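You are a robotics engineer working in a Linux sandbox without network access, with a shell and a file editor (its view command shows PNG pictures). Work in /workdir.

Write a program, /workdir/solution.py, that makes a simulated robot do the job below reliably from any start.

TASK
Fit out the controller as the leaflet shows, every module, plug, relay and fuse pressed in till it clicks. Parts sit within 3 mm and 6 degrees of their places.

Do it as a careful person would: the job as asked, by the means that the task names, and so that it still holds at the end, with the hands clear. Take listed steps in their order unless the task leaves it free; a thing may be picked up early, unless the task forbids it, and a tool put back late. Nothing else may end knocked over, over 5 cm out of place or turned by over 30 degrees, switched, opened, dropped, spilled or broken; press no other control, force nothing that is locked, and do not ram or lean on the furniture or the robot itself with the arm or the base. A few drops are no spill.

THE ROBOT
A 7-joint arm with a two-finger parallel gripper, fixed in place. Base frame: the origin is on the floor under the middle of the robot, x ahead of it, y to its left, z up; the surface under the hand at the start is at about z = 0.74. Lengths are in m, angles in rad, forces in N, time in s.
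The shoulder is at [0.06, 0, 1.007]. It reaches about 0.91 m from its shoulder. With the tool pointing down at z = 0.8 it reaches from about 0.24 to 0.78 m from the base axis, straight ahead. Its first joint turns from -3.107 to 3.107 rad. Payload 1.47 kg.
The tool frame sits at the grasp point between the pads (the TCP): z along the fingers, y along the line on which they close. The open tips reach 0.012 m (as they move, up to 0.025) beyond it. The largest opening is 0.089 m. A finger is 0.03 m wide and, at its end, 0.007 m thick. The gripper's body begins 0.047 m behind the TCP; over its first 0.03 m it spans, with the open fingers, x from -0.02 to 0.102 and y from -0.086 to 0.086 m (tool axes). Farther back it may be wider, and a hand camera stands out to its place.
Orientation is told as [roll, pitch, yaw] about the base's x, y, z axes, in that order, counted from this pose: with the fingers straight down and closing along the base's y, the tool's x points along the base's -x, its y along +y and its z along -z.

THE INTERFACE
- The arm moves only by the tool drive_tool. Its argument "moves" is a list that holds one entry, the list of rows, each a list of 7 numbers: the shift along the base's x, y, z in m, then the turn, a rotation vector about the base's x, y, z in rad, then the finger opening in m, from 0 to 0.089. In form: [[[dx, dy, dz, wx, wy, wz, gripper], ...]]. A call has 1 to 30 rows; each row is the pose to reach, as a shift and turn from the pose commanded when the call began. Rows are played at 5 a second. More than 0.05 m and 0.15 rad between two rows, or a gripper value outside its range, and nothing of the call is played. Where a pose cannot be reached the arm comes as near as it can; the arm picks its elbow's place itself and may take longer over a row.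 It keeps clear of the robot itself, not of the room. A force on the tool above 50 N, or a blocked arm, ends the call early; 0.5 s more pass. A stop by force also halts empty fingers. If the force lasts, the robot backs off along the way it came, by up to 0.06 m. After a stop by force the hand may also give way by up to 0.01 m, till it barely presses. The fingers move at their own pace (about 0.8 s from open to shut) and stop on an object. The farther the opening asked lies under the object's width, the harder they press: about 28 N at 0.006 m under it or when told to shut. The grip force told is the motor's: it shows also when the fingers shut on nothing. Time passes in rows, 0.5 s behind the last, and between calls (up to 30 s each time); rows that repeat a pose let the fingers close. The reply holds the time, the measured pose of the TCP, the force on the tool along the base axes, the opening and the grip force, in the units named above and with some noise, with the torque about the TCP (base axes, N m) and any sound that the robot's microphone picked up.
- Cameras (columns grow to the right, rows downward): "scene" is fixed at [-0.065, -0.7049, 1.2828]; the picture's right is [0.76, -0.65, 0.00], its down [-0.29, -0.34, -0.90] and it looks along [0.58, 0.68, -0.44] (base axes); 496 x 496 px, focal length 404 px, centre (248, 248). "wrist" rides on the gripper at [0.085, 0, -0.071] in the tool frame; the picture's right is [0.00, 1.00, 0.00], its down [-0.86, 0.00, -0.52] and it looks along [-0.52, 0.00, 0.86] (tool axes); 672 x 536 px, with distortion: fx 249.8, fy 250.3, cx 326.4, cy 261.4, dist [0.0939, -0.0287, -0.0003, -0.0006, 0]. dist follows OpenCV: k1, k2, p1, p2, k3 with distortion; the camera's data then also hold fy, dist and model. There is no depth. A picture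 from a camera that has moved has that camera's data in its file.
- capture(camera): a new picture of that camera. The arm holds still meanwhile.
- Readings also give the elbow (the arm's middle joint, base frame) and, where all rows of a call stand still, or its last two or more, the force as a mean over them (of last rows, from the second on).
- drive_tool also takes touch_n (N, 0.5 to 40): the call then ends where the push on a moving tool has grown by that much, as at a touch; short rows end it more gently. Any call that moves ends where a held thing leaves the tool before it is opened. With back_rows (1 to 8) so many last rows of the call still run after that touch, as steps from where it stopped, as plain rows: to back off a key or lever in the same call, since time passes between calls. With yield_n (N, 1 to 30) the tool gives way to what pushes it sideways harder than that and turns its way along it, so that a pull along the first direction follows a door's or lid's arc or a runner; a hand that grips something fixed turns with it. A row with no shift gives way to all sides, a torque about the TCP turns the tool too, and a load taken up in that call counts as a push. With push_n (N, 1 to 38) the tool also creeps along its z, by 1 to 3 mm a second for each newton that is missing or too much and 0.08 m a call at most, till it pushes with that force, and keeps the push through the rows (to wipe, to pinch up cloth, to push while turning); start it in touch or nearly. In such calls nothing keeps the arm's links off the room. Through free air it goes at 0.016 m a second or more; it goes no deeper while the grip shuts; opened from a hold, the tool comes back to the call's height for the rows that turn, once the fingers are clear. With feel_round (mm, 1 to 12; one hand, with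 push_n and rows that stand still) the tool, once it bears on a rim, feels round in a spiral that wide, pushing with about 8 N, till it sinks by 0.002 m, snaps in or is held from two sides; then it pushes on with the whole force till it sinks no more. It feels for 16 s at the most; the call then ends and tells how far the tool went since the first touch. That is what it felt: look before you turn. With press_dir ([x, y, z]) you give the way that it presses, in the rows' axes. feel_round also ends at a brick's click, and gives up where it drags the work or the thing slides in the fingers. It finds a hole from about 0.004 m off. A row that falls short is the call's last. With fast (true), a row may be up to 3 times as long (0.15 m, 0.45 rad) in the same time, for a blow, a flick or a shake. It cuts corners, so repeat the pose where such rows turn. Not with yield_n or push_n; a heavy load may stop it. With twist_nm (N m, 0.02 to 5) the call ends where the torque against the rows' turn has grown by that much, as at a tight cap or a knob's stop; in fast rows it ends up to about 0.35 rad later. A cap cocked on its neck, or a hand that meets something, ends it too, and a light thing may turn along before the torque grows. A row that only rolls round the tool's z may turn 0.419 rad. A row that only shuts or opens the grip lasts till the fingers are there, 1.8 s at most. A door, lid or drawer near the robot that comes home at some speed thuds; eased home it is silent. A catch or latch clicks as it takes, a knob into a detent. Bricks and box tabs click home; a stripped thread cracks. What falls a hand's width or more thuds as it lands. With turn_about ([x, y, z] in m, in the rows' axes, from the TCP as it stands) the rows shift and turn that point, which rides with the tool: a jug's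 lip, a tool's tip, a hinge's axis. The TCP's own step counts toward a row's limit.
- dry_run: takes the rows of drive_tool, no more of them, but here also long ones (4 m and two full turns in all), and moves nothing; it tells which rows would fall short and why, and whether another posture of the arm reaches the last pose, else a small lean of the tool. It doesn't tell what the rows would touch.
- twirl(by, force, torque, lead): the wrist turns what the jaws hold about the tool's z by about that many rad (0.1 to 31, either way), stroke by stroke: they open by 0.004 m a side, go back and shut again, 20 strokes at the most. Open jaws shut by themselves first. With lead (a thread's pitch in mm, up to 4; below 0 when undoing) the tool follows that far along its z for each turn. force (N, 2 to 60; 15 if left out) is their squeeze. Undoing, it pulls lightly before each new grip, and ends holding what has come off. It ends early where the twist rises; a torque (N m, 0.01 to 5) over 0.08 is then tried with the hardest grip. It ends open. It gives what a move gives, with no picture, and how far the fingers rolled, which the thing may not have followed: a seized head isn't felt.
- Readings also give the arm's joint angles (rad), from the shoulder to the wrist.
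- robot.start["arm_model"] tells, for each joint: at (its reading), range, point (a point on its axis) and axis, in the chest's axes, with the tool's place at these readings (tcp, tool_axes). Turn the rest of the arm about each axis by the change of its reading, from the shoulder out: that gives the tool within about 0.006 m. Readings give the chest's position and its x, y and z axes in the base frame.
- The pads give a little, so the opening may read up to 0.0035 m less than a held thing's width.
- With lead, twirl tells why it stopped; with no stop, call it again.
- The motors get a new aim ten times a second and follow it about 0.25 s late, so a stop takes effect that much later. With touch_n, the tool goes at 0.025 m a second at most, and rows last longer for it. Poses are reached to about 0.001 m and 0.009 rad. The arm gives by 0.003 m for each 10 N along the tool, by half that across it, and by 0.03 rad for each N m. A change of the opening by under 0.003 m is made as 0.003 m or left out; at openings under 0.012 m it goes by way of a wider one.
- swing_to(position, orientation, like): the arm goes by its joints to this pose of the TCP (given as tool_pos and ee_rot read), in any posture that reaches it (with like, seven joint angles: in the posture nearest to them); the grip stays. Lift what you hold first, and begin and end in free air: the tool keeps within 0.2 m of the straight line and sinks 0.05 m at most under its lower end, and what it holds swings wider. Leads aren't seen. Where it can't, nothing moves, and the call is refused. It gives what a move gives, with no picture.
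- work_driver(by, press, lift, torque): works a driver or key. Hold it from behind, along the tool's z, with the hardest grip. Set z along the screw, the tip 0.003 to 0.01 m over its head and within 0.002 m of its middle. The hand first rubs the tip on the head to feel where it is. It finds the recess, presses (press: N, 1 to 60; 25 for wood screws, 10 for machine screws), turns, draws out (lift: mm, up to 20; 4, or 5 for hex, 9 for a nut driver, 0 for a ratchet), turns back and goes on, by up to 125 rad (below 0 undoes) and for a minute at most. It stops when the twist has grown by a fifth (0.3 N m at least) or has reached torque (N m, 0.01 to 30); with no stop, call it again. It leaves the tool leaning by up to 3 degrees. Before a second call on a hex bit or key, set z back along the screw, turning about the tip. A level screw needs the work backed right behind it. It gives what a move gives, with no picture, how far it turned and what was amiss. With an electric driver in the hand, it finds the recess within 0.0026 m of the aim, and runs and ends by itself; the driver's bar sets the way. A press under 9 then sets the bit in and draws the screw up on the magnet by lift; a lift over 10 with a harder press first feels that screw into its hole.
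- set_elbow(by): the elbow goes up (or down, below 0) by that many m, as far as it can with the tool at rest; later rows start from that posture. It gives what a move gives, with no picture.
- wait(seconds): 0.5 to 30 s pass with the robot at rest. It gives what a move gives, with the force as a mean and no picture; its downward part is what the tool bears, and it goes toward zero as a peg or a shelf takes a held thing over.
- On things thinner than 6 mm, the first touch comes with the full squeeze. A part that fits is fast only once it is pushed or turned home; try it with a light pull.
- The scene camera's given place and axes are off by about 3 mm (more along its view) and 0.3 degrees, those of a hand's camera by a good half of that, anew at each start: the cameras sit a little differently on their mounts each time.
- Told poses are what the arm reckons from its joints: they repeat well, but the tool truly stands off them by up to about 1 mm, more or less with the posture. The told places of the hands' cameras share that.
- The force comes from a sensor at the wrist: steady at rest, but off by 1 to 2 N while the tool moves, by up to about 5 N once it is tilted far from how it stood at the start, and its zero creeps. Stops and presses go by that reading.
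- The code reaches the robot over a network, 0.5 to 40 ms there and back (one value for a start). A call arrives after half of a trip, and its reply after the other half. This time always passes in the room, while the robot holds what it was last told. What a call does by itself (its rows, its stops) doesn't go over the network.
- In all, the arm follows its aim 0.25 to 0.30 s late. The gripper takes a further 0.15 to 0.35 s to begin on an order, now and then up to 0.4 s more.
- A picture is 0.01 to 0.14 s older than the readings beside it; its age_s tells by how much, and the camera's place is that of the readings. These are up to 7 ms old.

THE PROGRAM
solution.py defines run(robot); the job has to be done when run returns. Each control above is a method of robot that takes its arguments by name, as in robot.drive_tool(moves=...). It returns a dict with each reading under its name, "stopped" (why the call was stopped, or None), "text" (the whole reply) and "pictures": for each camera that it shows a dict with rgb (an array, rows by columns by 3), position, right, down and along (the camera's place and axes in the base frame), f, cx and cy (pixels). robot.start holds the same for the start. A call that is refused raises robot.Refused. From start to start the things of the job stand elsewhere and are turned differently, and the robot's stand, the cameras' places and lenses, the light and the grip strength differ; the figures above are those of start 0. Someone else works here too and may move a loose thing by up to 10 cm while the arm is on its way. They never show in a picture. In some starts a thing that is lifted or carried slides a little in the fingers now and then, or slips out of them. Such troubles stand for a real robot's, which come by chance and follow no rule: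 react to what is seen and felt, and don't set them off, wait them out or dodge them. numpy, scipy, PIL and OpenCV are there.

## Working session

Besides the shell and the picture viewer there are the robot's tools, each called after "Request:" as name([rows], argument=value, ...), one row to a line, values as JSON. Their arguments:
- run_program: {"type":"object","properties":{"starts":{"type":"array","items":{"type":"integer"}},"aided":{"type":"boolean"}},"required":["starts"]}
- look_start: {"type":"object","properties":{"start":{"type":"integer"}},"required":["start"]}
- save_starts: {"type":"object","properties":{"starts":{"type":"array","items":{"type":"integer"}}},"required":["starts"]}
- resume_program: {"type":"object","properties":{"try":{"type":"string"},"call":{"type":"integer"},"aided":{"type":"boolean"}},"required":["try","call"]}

Start 0 reads:
time: 0.0
tool_pos: [0.3417, 0.125, 1.0079]
ee_rot: [0.0, 0.0, 0.002]
force: [0.0, 0.0, 0.0]
torque: [0.0, 0.0, 0.0]
finger_gap: 0.0888
gripper_force: 0.1
joint angles: [0.977, -0.658, -0.442, 2.442, -0.274, 1.318, -2.454]
elbow: [-0.0009, -0.1301, 1.268]
chest position: [0.0001, -0.0003, 1.0067]
chest axes: [[1.0, 0.0004, 0.0], [-0.0004, 1.0, 0.0], [0.0, 0.0, 1.0]]
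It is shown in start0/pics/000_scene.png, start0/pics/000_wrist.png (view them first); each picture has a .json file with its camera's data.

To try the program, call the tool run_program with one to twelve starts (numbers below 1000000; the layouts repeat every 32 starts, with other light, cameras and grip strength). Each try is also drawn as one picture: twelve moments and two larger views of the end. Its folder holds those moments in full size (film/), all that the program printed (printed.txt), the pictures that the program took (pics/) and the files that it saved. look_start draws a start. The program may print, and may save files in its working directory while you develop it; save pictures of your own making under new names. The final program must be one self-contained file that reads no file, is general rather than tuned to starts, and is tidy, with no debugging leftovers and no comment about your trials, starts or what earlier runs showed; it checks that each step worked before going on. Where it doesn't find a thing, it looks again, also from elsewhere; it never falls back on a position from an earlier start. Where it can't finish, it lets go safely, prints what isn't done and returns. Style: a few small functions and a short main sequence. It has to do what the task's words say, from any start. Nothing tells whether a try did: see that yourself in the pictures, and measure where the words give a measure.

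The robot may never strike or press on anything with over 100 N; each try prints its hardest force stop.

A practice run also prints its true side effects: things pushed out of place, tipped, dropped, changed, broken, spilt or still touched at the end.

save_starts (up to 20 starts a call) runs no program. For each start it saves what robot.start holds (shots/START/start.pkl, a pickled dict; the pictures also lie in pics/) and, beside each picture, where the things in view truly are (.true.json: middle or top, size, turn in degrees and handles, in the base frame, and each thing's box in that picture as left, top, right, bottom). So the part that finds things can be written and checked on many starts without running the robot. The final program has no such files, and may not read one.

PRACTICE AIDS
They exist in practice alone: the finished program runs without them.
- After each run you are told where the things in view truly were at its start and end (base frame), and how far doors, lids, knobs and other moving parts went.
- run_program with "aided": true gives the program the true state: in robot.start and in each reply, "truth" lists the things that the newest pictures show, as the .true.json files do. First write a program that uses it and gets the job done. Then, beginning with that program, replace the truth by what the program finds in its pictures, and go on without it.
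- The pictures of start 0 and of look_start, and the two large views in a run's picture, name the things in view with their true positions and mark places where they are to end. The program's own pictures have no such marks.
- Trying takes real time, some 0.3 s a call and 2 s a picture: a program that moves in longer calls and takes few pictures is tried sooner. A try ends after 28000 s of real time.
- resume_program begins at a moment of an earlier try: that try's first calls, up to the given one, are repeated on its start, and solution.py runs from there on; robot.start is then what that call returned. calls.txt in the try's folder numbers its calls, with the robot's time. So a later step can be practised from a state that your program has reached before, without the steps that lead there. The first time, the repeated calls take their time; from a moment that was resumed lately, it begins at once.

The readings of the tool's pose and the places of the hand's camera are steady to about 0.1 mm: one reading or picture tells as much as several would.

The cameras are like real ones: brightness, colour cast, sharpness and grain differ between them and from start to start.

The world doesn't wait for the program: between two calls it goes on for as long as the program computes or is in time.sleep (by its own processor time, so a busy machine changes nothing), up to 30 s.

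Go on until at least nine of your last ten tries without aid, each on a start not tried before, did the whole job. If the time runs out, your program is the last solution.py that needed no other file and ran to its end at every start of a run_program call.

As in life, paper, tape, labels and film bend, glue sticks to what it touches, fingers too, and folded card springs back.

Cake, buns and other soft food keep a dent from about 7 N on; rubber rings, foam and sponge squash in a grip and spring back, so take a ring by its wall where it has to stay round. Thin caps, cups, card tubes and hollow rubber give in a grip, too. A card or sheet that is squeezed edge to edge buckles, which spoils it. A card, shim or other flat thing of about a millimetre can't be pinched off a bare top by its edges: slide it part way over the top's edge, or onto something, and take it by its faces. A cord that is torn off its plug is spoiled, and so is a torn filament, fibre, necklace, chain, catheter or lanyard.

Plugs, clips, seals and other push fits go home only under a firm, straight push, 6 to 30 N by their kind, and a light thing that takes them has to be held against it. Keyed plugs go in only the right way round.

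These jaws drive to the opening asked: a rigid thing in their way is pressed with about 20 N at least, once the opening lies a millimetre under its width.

```bash
cd /workdir; ls -laR . | head -50; cat start0/pics/*.json; nproc; free -g; python3 -c "import cv2, numpy, scipy; print(cv2.__version__, numpy.__version__, scipy.__version__)"
```

```text
.:
total 16
drwxr-xr-x  4 agent agent 4096 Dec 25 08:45 .
drwxr-xr-x 22 root  root  4096 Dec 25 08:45 ..
drwxr-xr-x  2 agent agent 4096 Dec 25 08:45 pics
drwxr-xr-x  3 agent agent 4096 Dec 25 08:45 start0

./pics:
total 8
drwxr-xr-x 2 agent agent 4096 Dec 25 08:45 .
drwxr-xr-x 4 agent agent 4096 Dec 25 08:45 ..

./start0:
total 12
drwxr-xr-x 3 agent agent 4096 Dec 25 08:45 .
drwxr-xr-x 4 agent agent 4096 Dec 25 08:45 ..
drwxr-xr-x 2 agent agent 4096 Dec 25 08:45 pics

./start0/pics:
total 832
drwxr-xr-x 2 agent agent   4096 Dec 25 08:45 .
drwxr-xr-x 3 agent agent   4096 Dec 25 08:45 ..
-rw-r--r-- 1 agent agent    194 Jan  1  1970 000_scene.json
-rw-r--r-- 1 agent agent 316866 Jan  1  1970 000_scene.png
-rw-r--r-- 1 agent agent    277 Jan  1  1970 000_wrist.json
-rw-r--r-- 1 agent agent 512761 Jan  1  1970 000_wrist.png
{"position": [-0.065, -0.7049, 1.2828], "right": [0.7589, -0.6512, 0.0], "down": [-0.2892, -0.337, -0.896], "along": [0.5835, 0.68, -0.444], "f": 403.7, "cx": 248.0, "cy": 248.0, "age_s": 0.104}{"position": [0.2559, 0.1249, 1.0785], "right": [-0.0009, 1.0, -0.0011], "down": [0.8562, 0.0014, 0.5165], "along": [0.5165, -0.0004, -0.8562], "f": 249.8, "cx": 326.4, "cy": 261.4, "fy": 250.3, "dist": [0.0939, -0.0287, -0.0003, -0.0006, 0], "model": "radial", "age_s": 0.102}2
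               total        used        free      shared  buff/cache   available
Mem:               3           0           3           0           0           3
Swap:              0           0           0
4.12.0 2.3.5 1.16.1
```

View /workdir/start0/pics/000_scene.png

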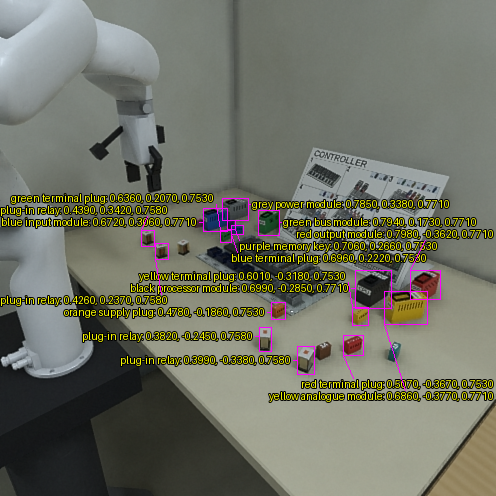

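View /workdir/start0/pics/000_wrist.png

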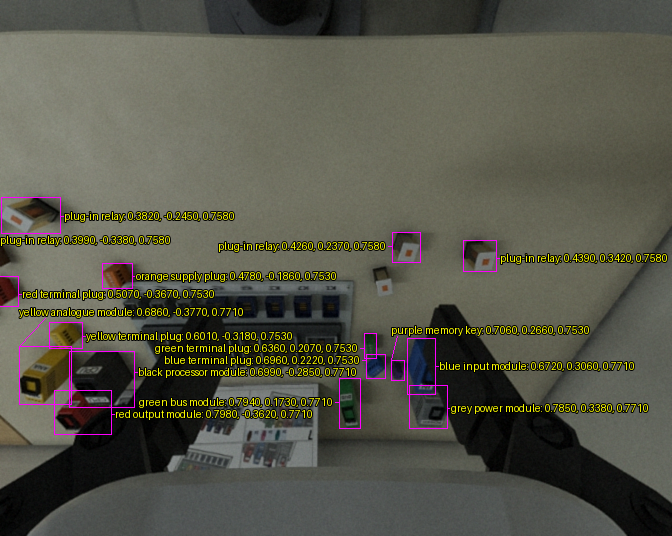

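Request:
save_starts(starts=[0,1,2,3,4,5,6,7,8,9,10,11,12,13,14,15])

```text
shots/0: start.pkl, pics/000_scene.true.json, pics/000_wrist.true.json
shots/1: start.pkl, pics/000_scene.true.json, pics/000_wrist.true.json
shots/2: start.pkl, pics/000_scene.true.json, pics/000_wrist.true.json
shots/3: start.pkl, pics/000_scene.true.json, pics/000_wrist.true.json
shots/4: start.pkl, pics/000_scene.true.json, pics/000_wrist.true.json
shots/5: start.pkl, pics/000_scene.true.json, pics/000_wrist.true.json
shots/6: start.pkl, pics/000_scene.true.json, pics/000_wrist.true.json
shots/7: start.pkl, pics/000_scene.true.json, pics/000_wrist.true.json
shots/8: start.pkl, pics/000_scene.true.json, pics/000_wrist.true.json
shots/9: start.pkl, pics/000_scene.true.json, pics/000_wrist.true.json
shots/10: start.pkl, pics/000_scene.true.json, pics/000_wrist.true.json
shots/11: start.pkl, pics/000_scene.true.json, pics/000_wrist.true.json
shots/12: start.pkl, pics/000_scene.true.json, pics/000_wrist.true.json
shots/13: start.pkl, pics/000_scene.true.json, pics/000_wrist.true.json
shots/14: start.pkl, pics/000_scene.true.json, pics/000_wrist.true.json
shots/15: start.pkl, pics/000_scene.true.json, pics/000_wrist.true.json
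```

Request:
look_start(start=1)

```text
time: 0.0
tool_pos: [0.418, -0.2656, 1.0237]
ee_rot: [0.0, 0.0, 0.002]
force: [0.0, 0.0, 0.0]
torque: [0.0, 0.0, 0.0]
finger_gap: 0.0887
gripper_force: 0.0
joint angles: [-0.679, -0.108, 0.038, 1.997, 0.003, 1.253, 2.498]
elbow: [0.077, -0.011, 1.3039]
chest position: [0.0001, 0.0002, 1.0071]
chest axes: [[1.0, 0.0004, 0.0], [-0.0004, 1.0, 0.0], [0.0, 0.0, 1.0]]
pictures: runs/002_start1/pics/000_scene.png, runs/002_start1/pics/000_wrist.png
```

```bash
cd /workdir; ls -R shots/0 runs; cat shots/0/pics/000_scene.true.json; echo; cat shots/0/pics/000_wrist.true.json; python3 -c "
import pickle
d=pickle.load(open('shots/0/start.pkl','rb'))
for k,v in d.items():
    if k!='pictures': print(k,':',v)
print({k:{kk:(vv if kk!='rgb' else vv.shape) for kk,vv in v.items()} for k,v in d['pictures'].items()})
"
```

```text
runs:
002_start1

runs/002_start1:
pics

runs/002_start1/pics:
000_scene.json
000_scene.png
000_wrist.json
000_wrist.png

shots/0:
pics
start.pkl

shots/0/pics:
000_scene.json
000_scene.png
000_scene.true.json
000_wrist.json
000_wrist.png
000_wrist.true.json
{"time_s": 0.0, "things": [{"name": "grey power module", "centre": [0.785, 0.338, 0.771], "size": [0.048, 0.083, 0.063], "yaw": -91.0, "tilt": 0, "foot_top_z": [0.74, 0.803], "box": [222, 198, 248, 220]}, {"name": "orange supply plug", "centre": [0.478, -0.186, 0.753], "size": [0.016, 0.028, 0.026], "yaw": -91.0, "tilt": 0, "foot_top_z": [0.74, 0.766], "box": [271, 302, 285, 319]}, {"name": "black processor module", "centre": [0.699, -0.285, 0.771], "size": [0.04, 0.083, 0.063], "yaw": -90.0, "tilt": 0, "foot_top_z": [0.74, 0.803], "box": [355, 270, 391, 308]}, {"name": "purple memory key", "centre": [0.706, 0.266, 0.753], "size": [0.014, 0.022, 0.026], "yaw": -99.0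, "tilt": 0, "foot_top_z": [0.74, 0.766], "box": [227, 220, 235, 229]}, {"name": "blue input module", "centre": [0.672, 0.306, 0.771], "size": [0.028, 0.083, 0.063], "yaw": -92.0, "tilt": 0, "foot_top_z": [0.74, 0.803], "box": [203, 208, 227, 231]}, {"name": "blue terminal plug", "centre": [0.696, 0.222, 0.753], "size": [0.016, 0.036, 0.026], "yaw": -125.0, "tilt": 0, "foot_top_z": [0.74, 0.766], "box": [231, 225, 243, 234]}, {"name": "red output module", "centre": [0.798, -0.362, 0.771], "size": [0.028, 0.083, 0.063], "yaw": -91.0, "tilt": 0, "foot_top_z": [0.74, 0.803], "box": [410, 270, 440, 299]}, {"name": "red terminal plug", "centre": [0.507, -0.367, 0.753], "size": [0.016, 0.036, 0.026], "yaw": -101.0, "tilt": 0, "foot_top_z": [0.74, 0.766], "box": [343, 335, 363, 355]}, {"name": "yellow analogue module", "centre": [0.686, -0.377, 0.771], "size": [0.028, 0.083, 0.063], "yaw": -116.0, "tilt": 0, "foot_top_z": [0.74, 0.803], "box": [384, 291, 427, 324]}, {"name": "yellow terminal plug", "centre": [0.601, -0.318, 0.753], "size": [0.016, 0.036, 0.026], "yaw": -91.0, "tilt": 0, "foot_top_z": [0.74, 0.766], "box": [352, 307, 368, 325]}, {"name": "green bus module", "centre": [0.794, 0.173, 0.771], "size": [0.028, 0.083, 0.063], "yaw": -78.0, "tilt": 0, "foot_top_z": [0.74, 0.803], "box": [258, 210, 279, 235]}, {"name": "green terminal plug", "centre": [0.636, 0.207, 0.753], "size": [0.016, 0.036, 0.026], "yaw": -81.0, "tilt": 0, "foot_top_z": [0.74, 0.766], "box": [220, 230, 231, 242]}, {"name": "plug-in relay", "centre": [0.439, 0.342, 0.758], "size": [0.022, 0.028, 0.037], "yaw": -84.0, "tilt": 0, "foot_top_z": [0.74, 0.777], "box": [141, 230, 154, 246]}, {"name": "plug-in relay", "centre": [0.382, -0.245, 0.758], "size": [0.022, 0.028, 0.037], "yaw": -47.0, "tilt": 0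, "foot_top_z": [0.74, 0.777], "box": [259, 327, 271, 351]}, {"name": "plug-in relay", "centre": [0.426, 0.237, 0.758], "size": [0.022, 0.028, 0.037], "yaw": -98.0, "tilt": 0, "foot_top_z": [0.74, 0.777], "box": [155, 243, 168, 259]}, {"name": "plug-in relay", "centre": [0.399, -0.338, 0.758], "size": [0.022, 0.028, 0.037], "yaw": -70.0, "tilt": 0, "foot_top_z": [0.74, 0.777], "box": [297, 346, 314, 374]}]}
{"time_s": 0.0, "things": [{"name": "grey power module", "centre": [0.785, 0.338, 0.771], "size": [0.048, 0.083, 0.063], "yaw": -91.0, "tilt": 0, "foot_top_z": [0.74, 0.803], "box": [409, 385, 447, 428]}, {"name": "orange supply plug", "centre": [0.478, -0.186, 0.753], "size": [0.016, 0.028, 0.026], "yaw": -91.0, "tilt": 0, "foot_top_z": [0.74, 0.766], "box": [102, 263, 132, 288]}, {"name": "black processor module", "centre": [0.699, -0.285, 0.771], "size": [0.04, 0.083, 0.063], "yaw": -90.0, "tilt": 0, "foot_top_z": [0.74, 0.803], "box": [69, 351, 134, 407]}, {"name": "purple memory key", "centre": [0.706, 0.266, 0.753], "size": [0.014, 0.022, 0.026], "yaw": -99.0, "tilt": 0, "foot_top_z": [0.74, 0.766], "box": [391, 360, 404, 380]}, {"name": "blue input module", "centre": [0.672, 0.306, 0.771], "size": [0.028, 0.083, 0.063], "yaw": -92.0, "tilt": 0, "foot_top_z": [0.74, 0.803], "box": [407, 338, 435, 394]}, {"name": "blue terminal plug", "centre": [0.696, 0.222, 0.753], "size": [0.016, 0.036, 0.026], "yaw": -125.0, "tilt": 0, "foot_top_z": [0.74, 0.766], "box": [366, 354, 385, 378]}, {"name": "red output module", "centre": [0.798, -0.362, 0.771], "size": [0.028, 0.083, 0.063], "yaw": -91.0, "tilt": 0, "foot_top_z": [0.74, 0.803], "box": [54, 390, 111, 434]}, {"name": "red terminal plug", "centre": [0.507, -0.367, 0.753], "size": [0.016, 0.036, 0.026], "yaw": -101.0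, "tilt": 0, "foot_top_z": [0.74, 0.766], "box": [-20, 276, 18, 306]}, {"name": "yellow analogue module", "centre": [0.686, -0.377, 0.771], "size": [0.028, 0.083, 0.063], "yaw": -116.0, "tilt": 0, "foot_top_z": [0.74, 0.803], "box": [19, 346, 71, 404]}, {"name": "yellow terminal plug", "centre": [0.601, -0.318, 0.753], "size": [0.016, 0.036, 0.026], "yaw": -91.0, "tilt": 0, "foot_top_z": [0.74, 0.766], "box": [49, 322, 82, 348]}, {"name": "green bus module", "centre": [0.794, 0.173, 0.771], "size": [0.028, 0.083, 0.063], "yaw": -78.0, "tilt": 0, "foot_top_z": [0.74, 0.803], "box": [339, 378, 360, 428]}, {"name": "green terminal plug", "centre": [0.636, 0.207, 0.753], "size": [0.016, 0.036, 0.026], "yaw": -81.0, "tilt": 0, "foot_top_z": [0.74, 0.766], "box": [364, 333, 376, 358]}, {"name": "plug-in relay", "centre": [0.439, 0.342, 0.758], "size": [0.022, 0.028, 0.037], "yaw": -84.0, "tilt": 0, "foot_top_z": [0.74, 0.777], "box": [463, 240, 496, 271]}, {"name": "plug-in relay", "centre": [0.382, -0.245, 0.758], "size": [0.022, 0.028, 0.037], "yaw": -47.0, "tilt": 0, "foot_top_z": [0.74, 0.777], "box": [1, 197, 60, 233]}, {"name": "plug-in relay", "centre": [0.426, 0.237, 0.758], "size": [0.022, 0.028, 0.037], "yaw": -98.0, "tilt": 0, "foot_top_z": [0.74, 0.777], "box": [392, 232, 420, 262]}, {"name": "plug-in relay", "centre": [0.399, -0.338, 0.758], "size": [0.022, 0.028, 0.037], "yaw": -70.0, "tilt": 0, "foot_top_z": [0.74, 0.777], "box": [-40, 209, -4, 242]}]}stopped : None
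text : time: 0.0
tool_pos: [0.3417, 0.125, 1.0079]
ee_rot: [0.0, 0.0, 0.002]
force: [0.0, 0.0, 0.0]
torque: [0.0, 0.0, 0.0]
finger_gap: 0.0888
gripper_force: 0.1
joint angles: [0.977, -0.658, -0.442, 2.442, -0.274, 1.318, -2.454]
elbow: [-0.0009, -0.1301, 1.268]
chest position: [0.0001, -0.0003, 1.0067]
chest axes: [[1.0, 0.0004, 0.0], [-0.0004, 1.0, 0.0], [0.0, 0.0, 1.0]]
time : 0.0
tool_pos : [0.3417, 0.125, 1.0079]
ee_rot : [0.0, 0.0, 0.002]
force : [0.0, 0.0, 0.0]
torque : [0.0, 0.0, 0.0]
finger_gap : 0.0888
gripper_force : 0.1
joint angles : [0.977, -0.658, -0.442, 2.442, -0.274, 1.318, -2.454]
elbow : [-0.0009, -0.1301, 1.268]
chest position : [0.0001, -0.0003, 1.0067]
chest axes : [[1.0, 0.0004, 0.0], [-0.0004, 1.0, 0.0], [0.0, 0.0, 1.0]]
arm_model : {'at': [0.97686, -0.65781, -0.44139, 2.44241, -0.27314, 1.31807, -2.45306], 'range': [[-3.05433, 3.05433], [-2.02458, 2.05949], [-3.05433, 3.05433], [-0.05236, 3.15905], [-3.05433, 3.05433], [-1.65806, 3.10669], [-3.05433, 3.05433]], 'point': [[0.06, 0.0, 0.0], [0.06, 0.0, 0.0], [-0.0402, -0.1484, 0.2319], [-0.0006, -0.1299, 0.2609], [0.283, 0.0767, 0.2475], [0.283, 0.0767, 0.2475], [0.3417, 0.125, 0.1506]], 'axis': [[0.0, 0.0, 1.0], [-0.8288, 0.5596, 0.0], [-0.3421, -0.5066, 0.7914], [-0.5602, 0.7861, 0.2611], [0.7474, 0.6156, -0.2499], [-0.6358, 0.7719, -0.0001], [0.0002, 0.0, -1.0]], 'slides': [False, False, False, False, False, False, False], 'tcp': [0.3417, 0.125, 0.0008], 'tool_axes': [[-1.0, -0.0006, -0.0001], [-0.0006, 1.0, 0.0], [0.0002, 0.0, -1.0]]}
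{'scene': {'position': array([-0.065 , -0.7049,  1.2828]), 'right': array([ 0.7589, -0.6512,  0.    ]), 'down': array([-0.2892, -0.337 , -0.896 ]), 'along': array([ 0.5835,  0.68  , -0.444 ]), 'f': 403.7, 'cx': 248.0, 'cy': 248.0, 'age_s': 0.104, 'rgb': (496, 496, 3)}, 'wrist': {'position': array([0.2559, 0.1249, 1.0785]), 'right': array([-9.0e-04,  1.0e+00, -1.1e-03]), 'down': array([0.8562, 0.0014, 0.5165]), 'along': array([ 5.165e-01, -4.000e-04, -8.562e-01]), 'f': 249.8, 'cx': 326.4, 'cy': 261.4, 'fy': 250.3, 'dist': array([ 0.0939, -0.0287, -0.0003, -0.0006,  0.    ]), 'model': 'radial', 'age_s': 0.102, 'rgb': (536, 672, 3)}}
```

View /workdir/runs/002_start1/pics/000_scene.png

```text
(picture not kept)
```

View /workdir/runs/002_start1/pics/000_wrist.png

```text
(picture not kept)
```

```bash
cd /workdir; mkdir -p v; python3 -c "
import pickle, cv2, numpy as np
ims=[]
for s in range(16):
    d=pickle.load(open(f'shots/{s}/start.pkl','rb'))
    print(s,d['tool_pos'],d['ee_rot'],d['pictures']['scene']['position'],d['pictures']['scene']['f'],d['pictures']['wrist']['f'],d['pictures']['wrist']['dist'],d['pictures']['wrist']['rgb'].shape, d['chest position'])
    ims.append(d['pictures']['scene']['rgb'][:,:,::-1])
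g=np.vstack([np.hstack(ims[i*4:i*4+4]) for i in range(4)])
cv2.imwrite('v/scenes.png',g)
im=ims[1][100:340,200:440]
cv2.imwrite('v/a.png',cv2.resize(im,None,fx=4,fy=4,interpolation=cv2.INTER_CUBIC))
"
```

```text
0 [0.3417, 0.125, 1.0079] [0.0, 0.0, 0.002] [-0.065  -0.7049  1.2828] 403.7 249.8 [ 0.0939 -0.0287 -0.0003 -0.0006  0.    ] (536, 672, 3) [0.0001, -0.0003, 1.0067]
1 [0.418, -0.2656, 1.0237] [0.0, 0.0, 0.002] [ 0.0227 -0.8092  1.1696] 512.6 249.8 [ 0.0939 -0.0287 -0.0003 -0.0006  0.    ] (536, 672, 3) [0.0001, 0.0002, 1.0071]
2 [0.3642, 0.1544, 1.0745] [-0.002, 0.0, 0.0] [-0.1053 -0.7507  1.1981] 489.2 249.8 [ 0.0939 -0.0287 -0.0003 -0.0006  0.    ] (536, 672, 3) [0.0001, 0.0001, 1.0072]
3 [0.4429, -0.1346, 0.9897] [0.002, 0.0, 0.001] [-0.2107 -0.7089  1.1525] 478.4 249.8 [ 0.0939 -0.0287 -0.0003 -0.0006  0.    ] (536, 672, 3) [0.0, 0.0001, 1.0071]
4 [0.5283, -0.0009, 1.0321] [0.0, -0.002, 0.001] [-0.2116 -1.12    1.3456] 662.5 249.8 [ 0.0939 -0.0287 -0.0003 -0.0006  0.    ] (536, 672, 3) [0.0, 0.0, 1.007]
5 [0.4492, -0.1127, 1.0186] [-0.002, 0.002, 0.005] [ 0.1758 -0.9366  1.2786] 522.7 249.8 [ 0.0939 -0.0287 -0.0003 -0.0006  0.    ] (536, 672, 3) [0.0002, 0.0001, 1.007]
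6 [0.282, 0.2342, 1.0009] [0.002, 0.0, 0.0] [ 0.2815 -0.8966  1.3019] 473.2 249.8 [ 0.0939 -0.0287 -0.0003 -0.0006  0.    ] (536, 672, 3) [0.0001, 0.0, 1.007]
7 [0.2992, 0.2386, 0.9857] [0.0, 0.0, 0.002] [ 0.2671 -0.9539  1.0889] 449.6 249.8 [ 0.0939 -0.0287 -0.0003 -0.0006  0.    ] (536, 672, 3) [-0.0001, 0.0001, 1.0069]
8 [0.4704, -0.2535, 1.0118] [-0.002, 0.0, 0.0] [ 0.0065 -0.8249  1.2639] 395.3 249.8 [ 0.0939 -0.0287 -0.0003 -0.0006  0.    ] (536, 672, 3) [-0.0, 0.0001, 1.0071]
9 [0.2546, 0.3074, 0.9942] [0.0, 0.0, 0.001] [ 0.058  -0.8946  1.1245] 523.8 249.8 [ 0.0939 -0.0287 -0.0003 -0.0006  0.    ] (536, 672, 3) [0.0001, -0.0, 1.0069]
10 [0.4936, 0.0102, 1.0309] [-0.002, -0.002, 0.0] [ 0.0526 -1.1863  1.348 ] 606.9 249.8 [ 0.0939 -0.0287 -0.0003 -0.0006  0.    ] (536, 672, 3) [-0.0001, 0.0003, 1.007]
11 [0.4898, -0.0142, 0.9903] [0.0, 0.0, 0.002] [ 0.2645 -0.8659  1.1969] 520.0 249.8 [ 0.0939 -0.0287 -0.0003 -0.0006  0.    ] (536, 672, 3) [0.0002, 0.0, 1.0069]
12 [0.4254, 0.2748, 1.0496] [0.0, 0.0, 0.002] [ 0.3942 -0.9547  1.1118] 498.8 249.8 [ 0.0939 -0.0287 -0.0003 -0.0006  0.    ] (536, 672, 3) [-0.0001, -0.0, 1.007]
13 [0.47, 0.24, 1.0133] [0.0, 0.0, 0.0] [ 0.425  -0.9205  1.1224] 558.5 249.8 [ 0.0939 -0.0287 -0.0003 -0.0006  0.    ] (536, 672, 3) [0.0, -0.0, 1.0071]
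14 [0.3061, 0.364, 1.0399] [0.0, 0.0, 0.0] [ 0.2254 -1.2826  1.246 ] 681.4 249.8 [ 0.0939 -0.0287 -0.0003 -0.0006  0.    ] (536, 672, 3) [-0.0001, -0.0, 1.007]
15 [0.3731, 0.1212, 1.0716] [0.0, -0.002, 0.0] [-0.06   -0.8015  1.1681] 487.8 249.8 [ 0.0939 -0.0287 -0.0003 -0.0006  0.    ] (536, 672, 3) [-0.0001, -0.0001, 1.007]
```

View /workdir/v/scenes.png

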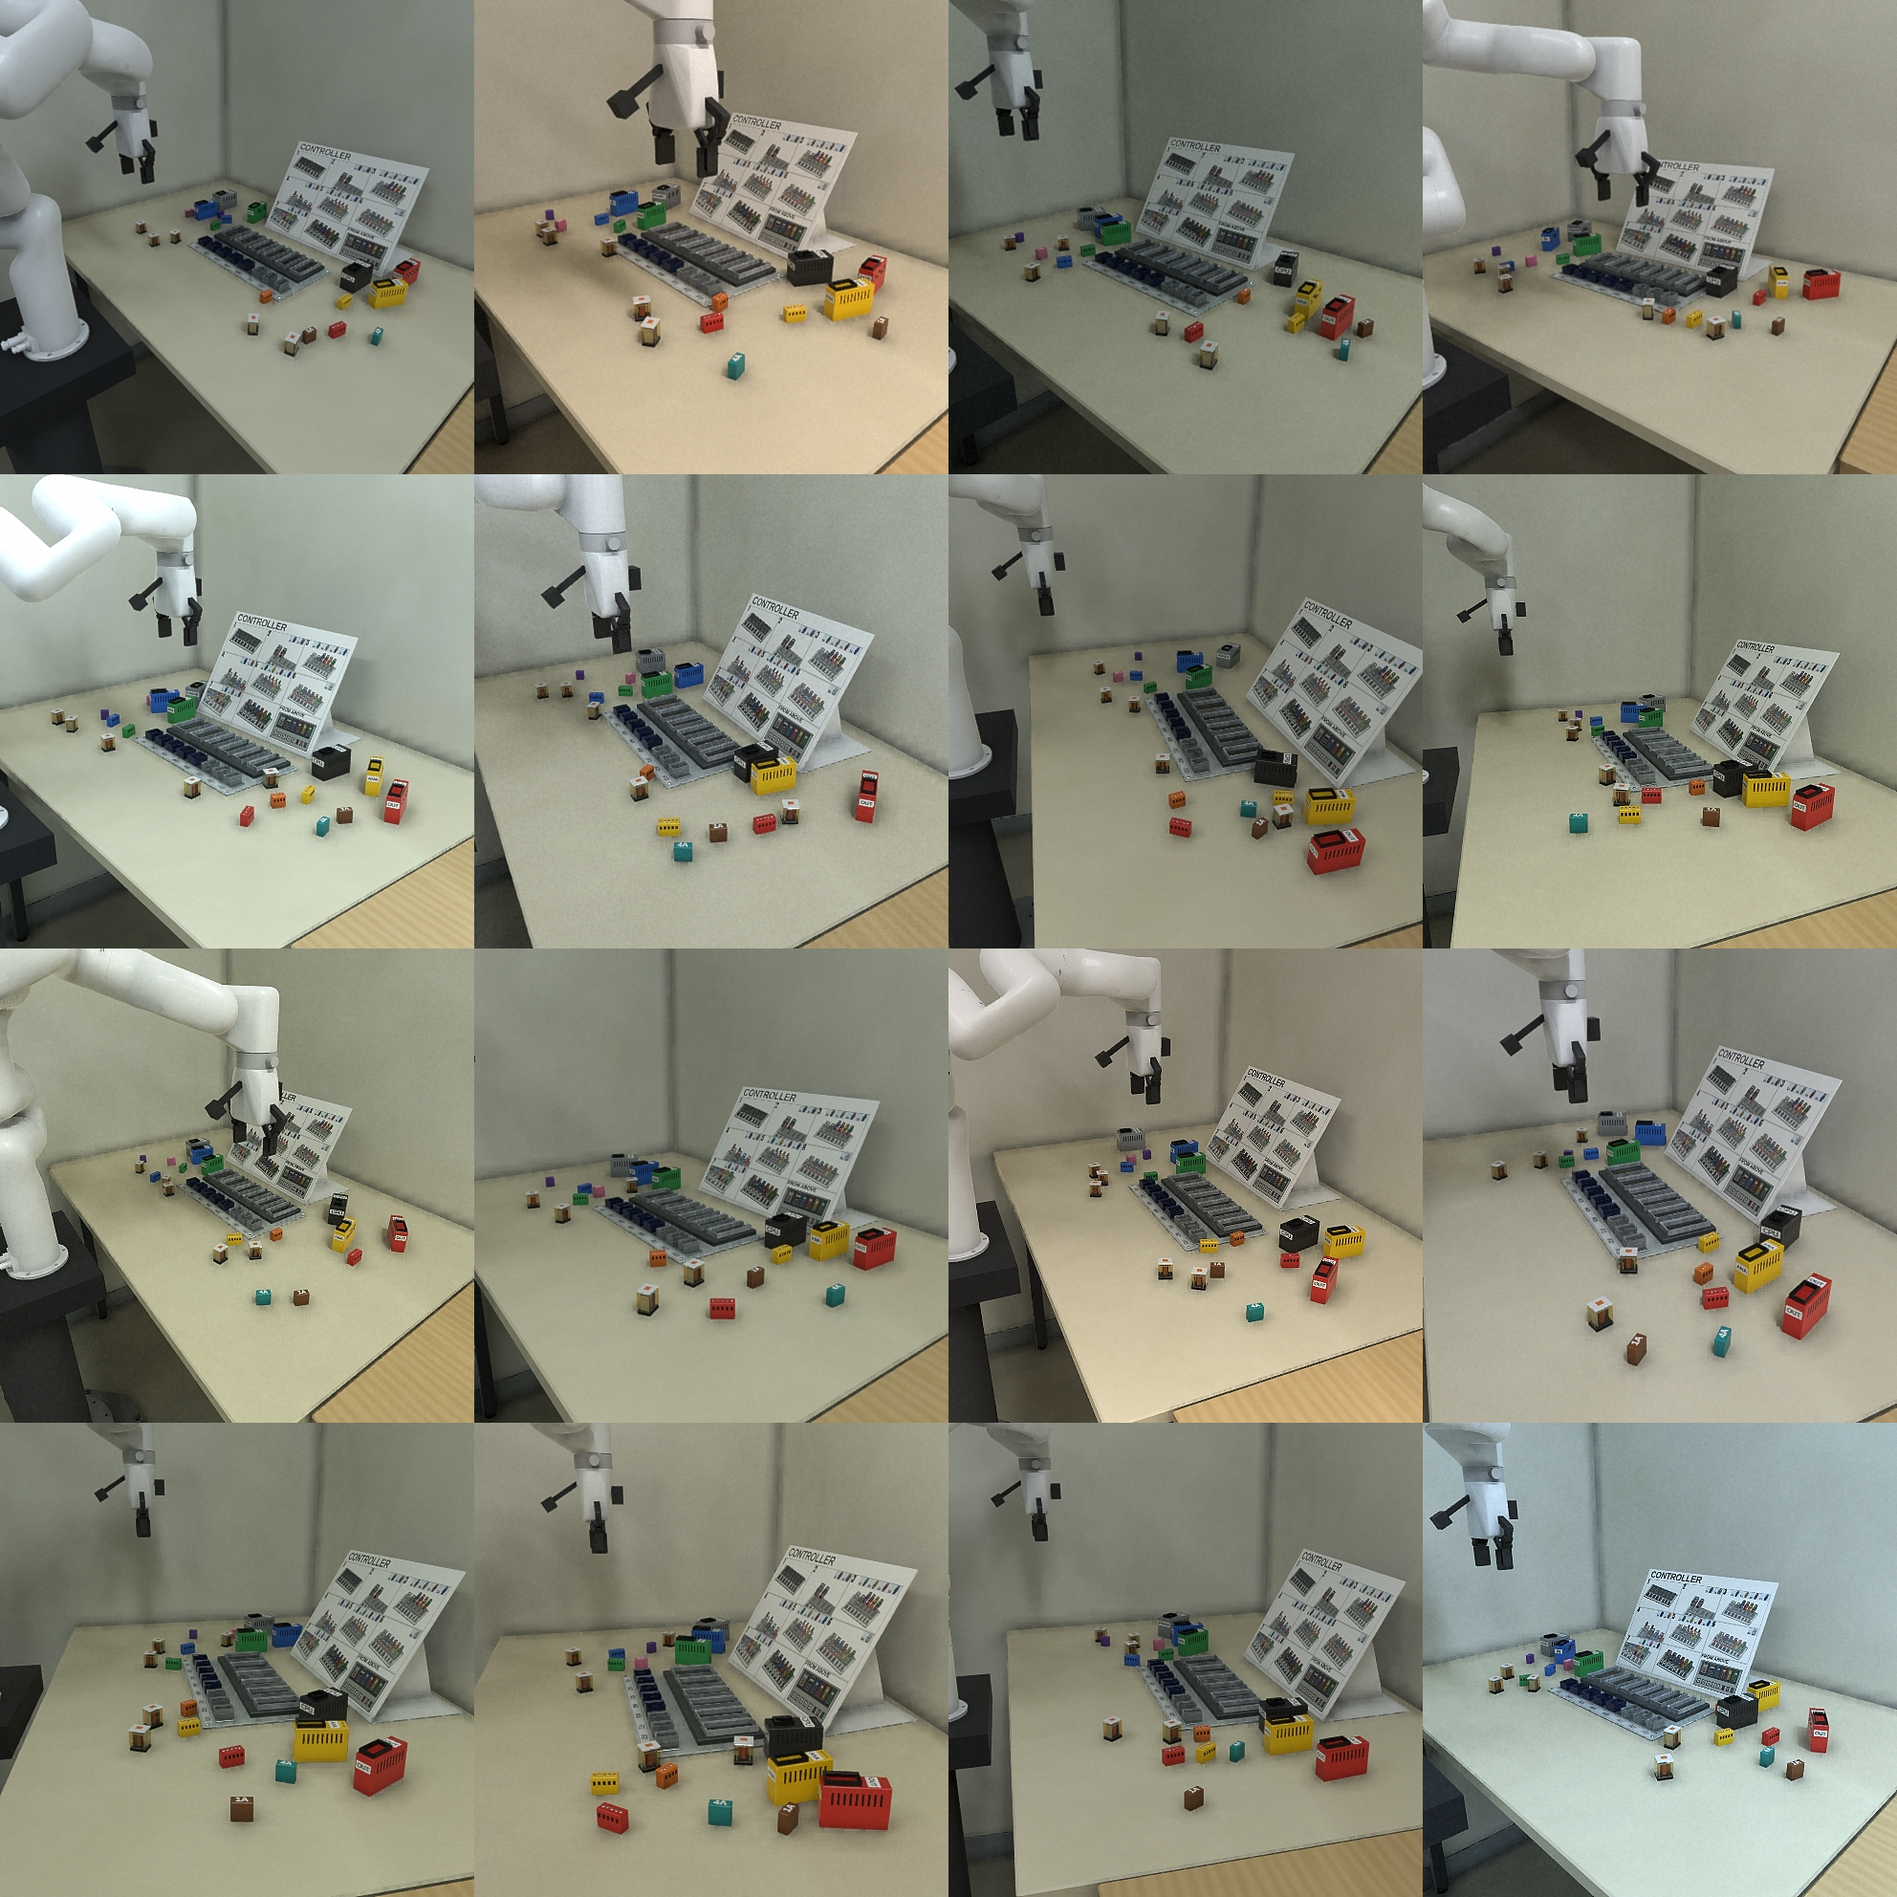

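View /workdir/v/a.png

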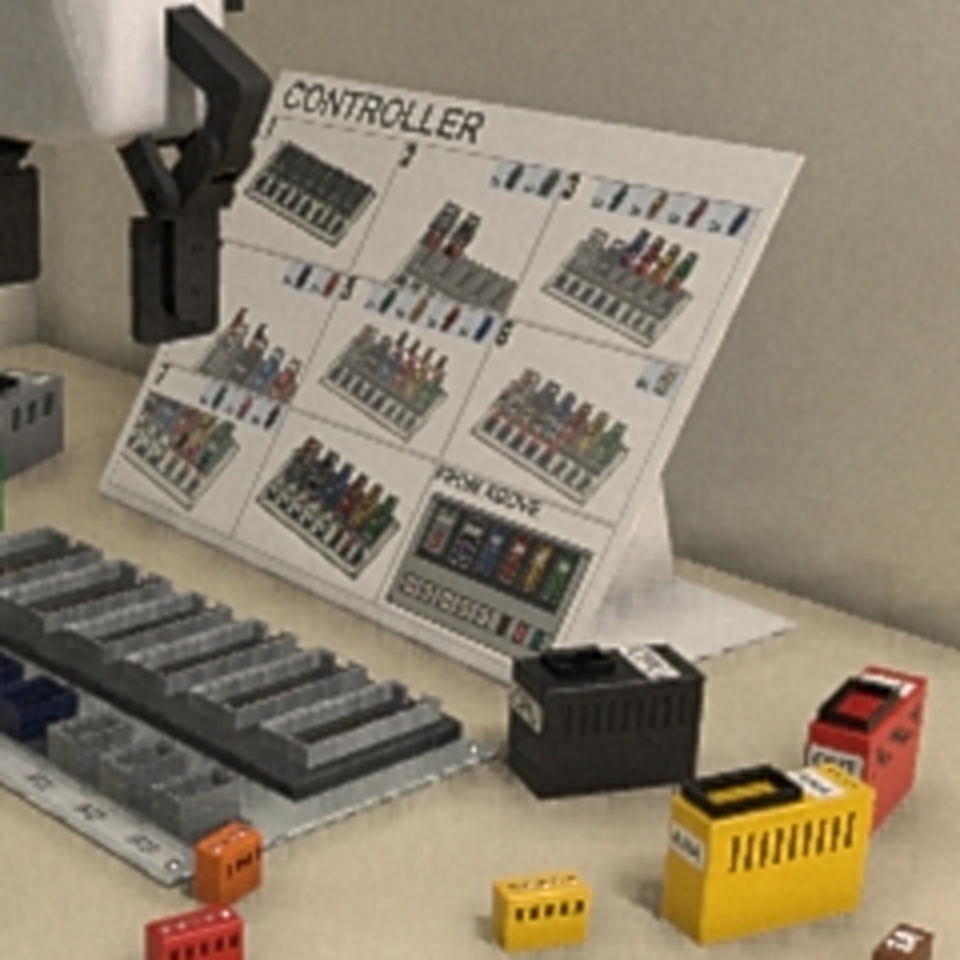

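```bash
cd /workdir; cat > lib0.py <<'EOF'
import numpy as np, pickle, json
from scipy.spatial.transform import Rotation as Rot
R0=np.diag([-1.,1,-1])
class Arm:
    def __init__(s,robot):
        s.r=robot; s.last=robot.start; s.gap=min(0.089,robot.start['finger_gap']); s.n=0
        s.sync()
    def sync(s):
        s.p=np.array(s.last['tool_pos']); s.R=Rot.from_euler('xyz',s.last['ee_rot'])
    def go(s,p,rpy=None,gap=None,step=0.045,hold=1,**kw):
        p=np.array(p,float); R=s.R if rpy is None else Rot.from_euler('xyz',rpy)
        if gap is not None: s.gap=gap
        while True:
            d=p-s.p; w=(R*s.R.inv()).as_rotvec()
            n=max(1,int(np.ceil(max(np.linalg.norm(d)/step,np.linalg.norm(w)/0.14))))
            m=min(n,28)
            rows=[list(d*k/n)+list(w*k/n)+[s.gap] for k in range(1,m+1)]
            rows+= [rows[-1]]*hold
            s.last=s.r.drive_tool(moves=[[[float(x) for x in r] for r in rows]],**kw)
            if s.last['stopped']:
                print('stopped',s.last['text']); s.sync(); return s.last
            s.p=s.p+d*m/n; s.R=Rot.from_rotvec(w*m/n)*s.R
            if m==n: return s.last
    def snap(s,tag,cam='wrist'):
        r=s.r.capture(camera=cam)
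        pickle.dump(r,open(f'{tag}.pkl','wb'))
        return r
EOF
cat lib0.py > solution.py; cat >> solution.py <<'EOF'
def run(robot):
    a=Arm(robot)
    print(robot.start.get('truth'))
    a.go([0.5,0,1.0],[0,0,0])
    r=a.snap('a0'); print(r['text']); print(r.get('truth'))
    a.go([0.62,0,0.98],[0,-0.6,0])
    r=a.snap('a1'); print(r['text'])
    for i,(y,z,x) in enumerate([(0.09,0.99,0.68),(0,0.99,0.68),(-0.09,0.99,0.68),(-0.09,0.93,0.65),(0,0.93,0.65),(0.09,0.93,0.65),(0.09,0.87,0.63),(0,0.87,0.63),(-0.09,0.87,0.63)]):
        a.go([x,y,z],[0,-0.7,0])
        r=a.snap(f'b{i}'); print(r['tool_pos'],r['ee_rot'])
    a.go([0.55,0,0.95],[0,0,0])
    for i,(x,y) in enumerate([(0.55,0.08),(0.55,-0.08),(0.62,-0.08),(0.62,0.08)]):
        a.go([x,y,0.82],[0,0,0])
        r=a.snap(f'c{i}'); print(r['tool_pos'],r['ee_rot'])
    a.go([0.55,0,0.95],[0,0,0])
EOF
```

```text
(no output)
```

Request:
run_program(starts=[4], aided=true)

```text
start 4: the program crashed; ended at 4 s after 6 calls; force stops 0; side effects: none; picture: runs/003_start4/film.png
truly, at the start (base frame, m): grey power module middle [0.793, 0.293, 0.771], turned -68.0 degrees; orange supply plug middle [0.552, -0.305, 0.753], turned -112.0 degrees; black processor module middle [0.744, -0.268, 0.771], turned -93.0 degrees; purple memory key middle [0.516, 0.345, 0.753], turned -117.0 degrees; blue input module middle [0.68, 0.3, 0.771], turned -113.0 degrees; blue terminal plug middle [0.512, 0.292, 0.753], turned -66.0 degrees; red output module middle [0.71, -0.469, 0.771], turned -63.0 degrees; red terminal plug middle [0.465, -0.314, 0.753], turned -59.0 degrees; yellow analogue module middle [0.764, -0.37, 0.771], turned -56.0 degrees; yellow terminal plug middle [0.616,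 -0.324, 0.753], turned -65.0 degrees; green bus module middle [0.676, 0.213, 0.771], turned -78.0 degrees; green terminal plug middle [0.506, 0.201, 0.753], turned -64.0 degrees; plug-in relay middle [0.404, 0.392, 0.758], turned -77.0 degrees; plug-in relay middle [0.446, -0.163, 0.758], turned -79.0 degrees; plug-in relay middle [0.409, 0.321, 0.758], turned -45.0 degrees; plug-in relay middle [0.599, -0.231, 0.758], turned -112.0 degrees
truly, at the end (base frame, m): grey power module middle [0.793, 0.293, 0.771], turned -68.0 degrees; orange supply plug middle [0.552, -0.305, 0.753], turned -112.0 degrees; black processor module middle [0.744, -0.268, 0.771], turned -93.0 degrees; purple memory key middle [0.516, 0.345, 0.753], turned -117.0 degrees; blue input module middle [0.68, 0.3, 0.771], turned -113.0 degrees; blue terminal plug middle [0.512, 0.292, 0.753], turned -66.0 degrees; red output module middle [0.71, -0.469, 0.771], turned -63.0 degrees; red terminal plug middle [0.465, -0.314, 0.753], turned -59.0 degrees; yellow analogue module middle [0.764, -0.37, 0.771], turned -56.0 degrees; yellow terminal plug middle [0.616, -0.324, 0.753], turned -65.0 degrees; green bus module middle [0.676, 0.213, 0.771], turned -78.0 degrees; green terminal plug middle [0.506, 0.201, 0.753], turned -64.0 degrees; plug-in relay middle [0.404, 0.392, 0.758], turned -77.0 degrees; plug-in relay middle [0.446, -0.163, 0.758], turned -79.0 degrees; plug-in relay middle [0.409, 0.321, 0.758], turned -45.0 degrees; plug-in relay middle [0.599, -0.231, 0.758], turned -112.0 degrees
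e': 'black processor module', 'centre': [0.744, -0.268, 0.771], 'size': [0.04, 0.083, 0.063], 'yaw': -93.0, 'tilt': 0, 'foot_top_z': [0.74, 0.803]}, {'name': 'purple memory key', 'centre': [0.516, 0.345, 0.753], 'size': [0.014, 0.022, 0.026], 'yaw': -117.0, 'tilt': 0, 'foot_top_z': [0.74, 0.766]}, {'name': 'blue input module', 'centre': [0.68, 0.3, 0.771], 'size': [0.028, 0.083, 0.063], 'yaw': -113.0, 'tilt': 0, 'foot_top_z': [0.74, 0.803]}, {'name': 'blue terminal plug', 'centre': [0.512, 0.292, 0.753], 'size': [0.016, 0.036, 0.026], 'yaw': -66.0, 'tilt': 0, 'foot_top_z': [0.74, 0.766]}, {'name': 'red output module', 'centre': [0.71, -0.469, 0.771], 'size': [0.028, 0.083, 0.063], 'yaw': -63.0, 'tilt': 0, 'foot_top_z': [0.74, 0.803]}, {'name': 'red terminal plug', 'centre': [0.465, -0.314, 0.753], 'size': [0.016, 0.036, 0.026], 'yaw': -59.0, 'tilt': 0, 'foot_top_z': [0.74, 0.766]}, {'name': 'yellow analogue module', 'centre': [0.764, -0.37, 0.771], 'size': [0.028, 0.083, 0.063], 'yaw': -56.0, 'tilt': 0, 'foot_top_z': [0.74, 0.803]}, {'name': 'yellow terminal plug', 'centre': [0.616, -0.324, 0.753], 'size': [0.016, 0.036, 0.026], 'yaw': -65.0, 'tilt': 0, 'foot_top_z': [0.74, 0.766]}, {'name': 'green bus module', 'centre': [0.676, 0.213, 0.771], 'size': [0.028, 0.083, 0.063], 'yaw': -78.0, 'tilt': 0, 'foot_top_z': [0.74, 0.803]}, {'name': 'green terminal plug', 'centre': [0.506, 0.201, 0.753], 'size': [0.016, 0.036, 0.026], 'yaw': -64.0, 'tilt': 0, 'foot_top_z': [0.74, 0.766]}, {'name': 'plug-in relay', 'centre': [0.404, 0.392, 0.758], 'size': [0.022, 0.028, 0.037], 'yaw': -77.0, 'tilt': 0, 'foot_top_z': [0.74, 0.777]}, {'name': 'plug-in relay', 'centre': [0.446, -0.163, 0.758], 'size': [0.022, 0.028, 0.037], 'yaw': -79.0, 'tilt': 0, 'foot_top_z': [0.74, 0.777]}, {'name':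 'plug-in relay', 'centre': [0.409, 0.321, 0.758], 'size': [0.022, 0.028, 0.037], 'yaw': -45.0, 'tilt': 0, 'foot_top_z': [0.74, 0.777]}, {'name': 'plug-in relay', 'centre': [0.599, -0.231, 0.758], 'size': [0.022, 0.028, 0.037], 'yaw': -112.0, 'tilt': 0, 'foot_top_z': [0.74, 0.777]}]
taken
Traceback (most recent call last):
  File "solution.py", line 37, in run
    r=a.snap(f'b{i}'); print(r['tool_pos'],r['ee_rot'])
                             ~^^^^^^^^^^^^
KeyError: 'tool_pos'
```

```bash
cd /workdir; ls -R runs/003_start4; cat runs/003_start4/calls.txt; sed -i "s/print(r\['tool_pos'\],r\['ee_rot'\])/print(list(r.keys()),a.last['text'])/g; s/print(robot.start.get('truth'))/pass/; s/; print(r.get('truth'))//" solution.py; tail -18 solution.py
```

```text
runs/003_start4:
a0.pkl
a1.pkl
b0.pkl
calls.txt
film
film.png
pics
printed.txt
solution.py

runs/003_start4/film:
00_0s.png
01_0s.png
02_0s.png
03_0s.png
04_0s.png
05_0s.png
06_4s.png
07_4s.png
08_4s.png
09_4s.png
10_4s.png
11_4s.png

runs/003_start4/pics:
000_scene.json
000_scene.png
000_wrist.json
000_wrist.png
002_wrist.json
002_wrist.png
004_wrist.json
004_wrist.png
006_wrist.json
006_wrist.png
1 1.0 s drive_tool
2 1.0 s capture
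3 2.8 s drive_tool
4 2.8 s capture
5 4.3 s drive_tool
6 4.3 s capture
        r=s.r.capture(camera=cam)
        pickle.dump(r,open(f'{tag}.pkl','wb'))
        return r
def run(robot):
    a=Arm(robot)
    pass
    a.go([0.5,0,1.0],[0,0,0])
    r=a.snap('a0'); print(r['text'])
    a.go([0.62,0,0.98],[0,-0.6,0])
    r=a.snap('a1'); print(r['text'])
    for i,(y,z,x) in enumerate([(0.09,0.99,0.68),(0,0.99,0.68),(-0.09,0.99,0.68),(-0.09,0.93,0.65),(0,0.93,0.65),(0.09,0.93,0.65),(0.09,0.87,0.63),(0,0.87,0.63),(-0.09,0.87,0.63)]):
        a.go([x,y,z],[0,-0.7,0])
        r=a.snap(f'b{i}'); print(list(r.keys()),a.last['text'])
    a.go([0.55,0,0.95],[0,0,0])
    for i,(x,y) in enumerate([(0.55,0.08),(0.55,-0.08),(0.62,-0.08),(0.62,0.08)]):
        a.go([x,y,0.82],[0,0,0])
        r=a.snap(f'c{i}'); print(list(r.keys()),a.last['text'])
    a.go([0.55,0,0.95],[0,0,0])
```

Request:
run_program(starts=[4], aided=true)

```text
start 4: the program ran to its end; ended at 23 s after 32 calls; force stops 0; side effects: none; picture: runs/004_start4/film.png
truly, at the start (base frame, m): grey power module middle [0.793, 0.293, 0.771], turned -68.0 degrees; orange supply plug middle [0.552, -0.305, 0.753], turned -112.0 degrees; black processor module middle [0.744, -0.268, 0.771], turned -93.0 degrees; purple memory key middle [0.516, 0.345, 0.753], turned -117.0 degrees; blue input module middle [0.68, 0.3, 0.771], turned -113.0 degrees; blue terminal plug middle [0.512, 0.292, 0.753], turned -66.0 degrees; red output module middle [0.71, -0.469, 0.771], turned -63.0 degrees; red terminal plug middle [0.465, -0.314, 0.753], turned -59.0 degrees; yellow analogue module middle [0.764, -0.37, 0.771], turned -56.0 degrees; yellow terminal plug middle [0.616, -0.324, 0.753],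 turned -65.0 degrees; green bus module middle [0.676, 0.213, 0.771], turned -78.0 degrees; green terminal plug middle [0.506, 0.201, 0.753], turned -64.0 degrees; plug-in relay middle [0.404, 0.392, 0.758], turned -77.0 degrees; plug-in relay middle [0.446, -0.163, 0.758], turned -79.0 degrees; plug-in relay middle [0.409, 0.321, 0.758], turned -45.0 degrees; plug-in relay middle [0.599, -0.231, 0.758], turned -112.0 degrees
truly, at the end (base frame, m): grey power module middle [0.793, 0.293, 0.771], turned -68.0 degrees; orange supply plug middle [0.552, -0.305, 0.753], turned -112.0 degrees; black processor module middle [0.744, -0.268, 0.771], turned -93.0 degrees; purple memory key middle [0.516, 0.345, 0.753], turned -117.0 degrees; blue input module middle [0.68, 0.3, 0.771], turned -113.0 degrees; blue terminal plug middle [0.512, 0.292, 0.753], turned -66.0 degrees; red output module middle [0.71, -0.469, 0.771], turned -63.0 degrees; red terminal plug middle [0.465, -0.314, 0.753], turned -59.0 degrees; yellow analogue module middle [0.764, -0.37, 0.771], turned -56.0 degrees; yellow terminal plug middle [0.616, -0.324, 0.753], turned -65.0 degrees; green bus module middle [0.676, 0.213, 0.771], turned -78.0 degrees; green terminal plug middle [0.506, 0.201, 0.753], turned -64.0 degrees; plug-in relay middle [0.404, 0.392, 0.758], turned -77.0 degrees; plug-in relay middle [0.446, -0.163, 0.758], turned -79.0 degrees; plug-in relay middle [0.409, 0.321, 0.758], turned -45.0 degrees; plug-in relay middle [0.599, -0.231, 0.758], turned -112.0 degrees
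l's z of: [5.061, -1.396]
chest position: [0.0, 0.0, 1.007]
chest axes: [[1.0, -0.0001, 0.0], [0.0001, 1.0, 0.0], [0.0, 0.0, 1.0]]
['stopped', 'text', 'taken', 'truth', 'pictures'] time: 14.0
tool_pos: [0.6301, -0.0904, 0.8702]
ee_rot: [0.005, -0.7, -0.004]
force: [-0.2, 0.3, 0.1]
torque: [-0.04, -0.05, -0.03]
finger_gap: 0.0887
gripper_force: 0.2
joint angles: [1.873, -0.574, -2.145, 2.159, -1.639, 0.147, -2.066]
elbow: [0.1561, -0.162, 1.238]
joints allow a turn about the tool's z of: [5.236, -1.047]
chest position: [0.0, 0.0, 1.007]
chest axes: [[1.0, -0.0001, 0.0], [0.0001, 1.0, 0.0], [0.0, 0.0, 1.0]]
['stopped', 'text', 'taken', 'truth', 'pictures'] time: 17.4
tool_pos: [0.5497, 0.0796, 0.82]
ee_rot: [0.004, 0.002, 0.0]
force: [0.0, -0.1, 0.1]
torque: [0.02, 0.0, 0.01]
finger_gap: 0.0887
gripper_force: 0.0
joint angles: [2.222, -0.686, -1.957, 2.07, -0.799, 0.951, -2.435]
elbow: [0.22, -0.1299, 1.2212]
joints allow a turn about the tool's z of: [5.934, -0.698]
chest position: [0.0, 0.0, 1.007]
chest axes: [[1.0, 0.0001, 0.0], [-0.0001, 1.0, 0.0], [0.0, 0.0, 1.0]]
['stopped', 'text', 'taken', 'truth', 'pictures'] time: 19.0
tool_pos: [0.5498, -0.0806, 0.8198]
ee_rot: [0.005, 0.0, 0.0]
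force: [0.0, 0.0, 0.0]
torque: [0.0, 0.0, 0.0]
finger_gap: 0.0887
gripper_force: 0.0
joint angles: [1.888, -0.703, -1.943, 2.066, -0.817, 0.962, -2.749]
elbow: [0.1699, -0.1782, 1.218]
joints allow a turn about the tool's z of: [6.283, -0.349]
chest position: [0.0, 0.0, 1.007]
chest axes: [[1.0, -0.0001, 0.0], [0.0001, 1.0, 0.0], [0.0, 0.0, 1.0]]
['stopped', 'text', 'taken', 'truth', 'pictures'] time: 20.1
tool_pos: [0.6204, -0.0796, 0.8197]
ee_rot: [0.004, 0.002, 0.0]
force: [-0.1, 0.1, 0.1]
torque: [-0.01, -0.02, 0.01]
finger_gap: 0.0887
gripper_force: 0.2
joint angles: [2.138, -0.84, -2.068, 1.763, -0.834, 1.073, -2.772]
elbow: [0.225, -0.1731, 1.184]
joints allow a turn about the tool's z of: [6.283, -0.349]
chest position: [0.0, 0.0, 1.007]
chest axes: [[1.0, 0.0, 0.0], [0.0, 1.0, 0.0], [0.0, 0.0, 1.0]]
['stopped', 'text', 'taken', 'truth', 'pictures'] time: 21.9
tool_pos: [0.62, 0.08, 0.8198]
ee_rot: [0.002, 0.002, 0.0]
force: [0.1, 0.0, 0.0]
torque: [0.01, 0.02, 0.01]
finger_gap: 0.0887
gripper_force: 0.1
joint angles: [2.424, -0.836, -2.072, 1.765, -0.833, 1.072, -2.489]
elbow: [0.2671, -0.1189, 1.185]
joints allow a turn about the tool's z of: [5.934, -0.698]
chest position: [0.0, 0.0, 1.007]
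chest axes: [[1.0, 0.0001, 0.0], [-0.0001, 1.0, 0.0], [0.0, 0.0, 1.0]]
```

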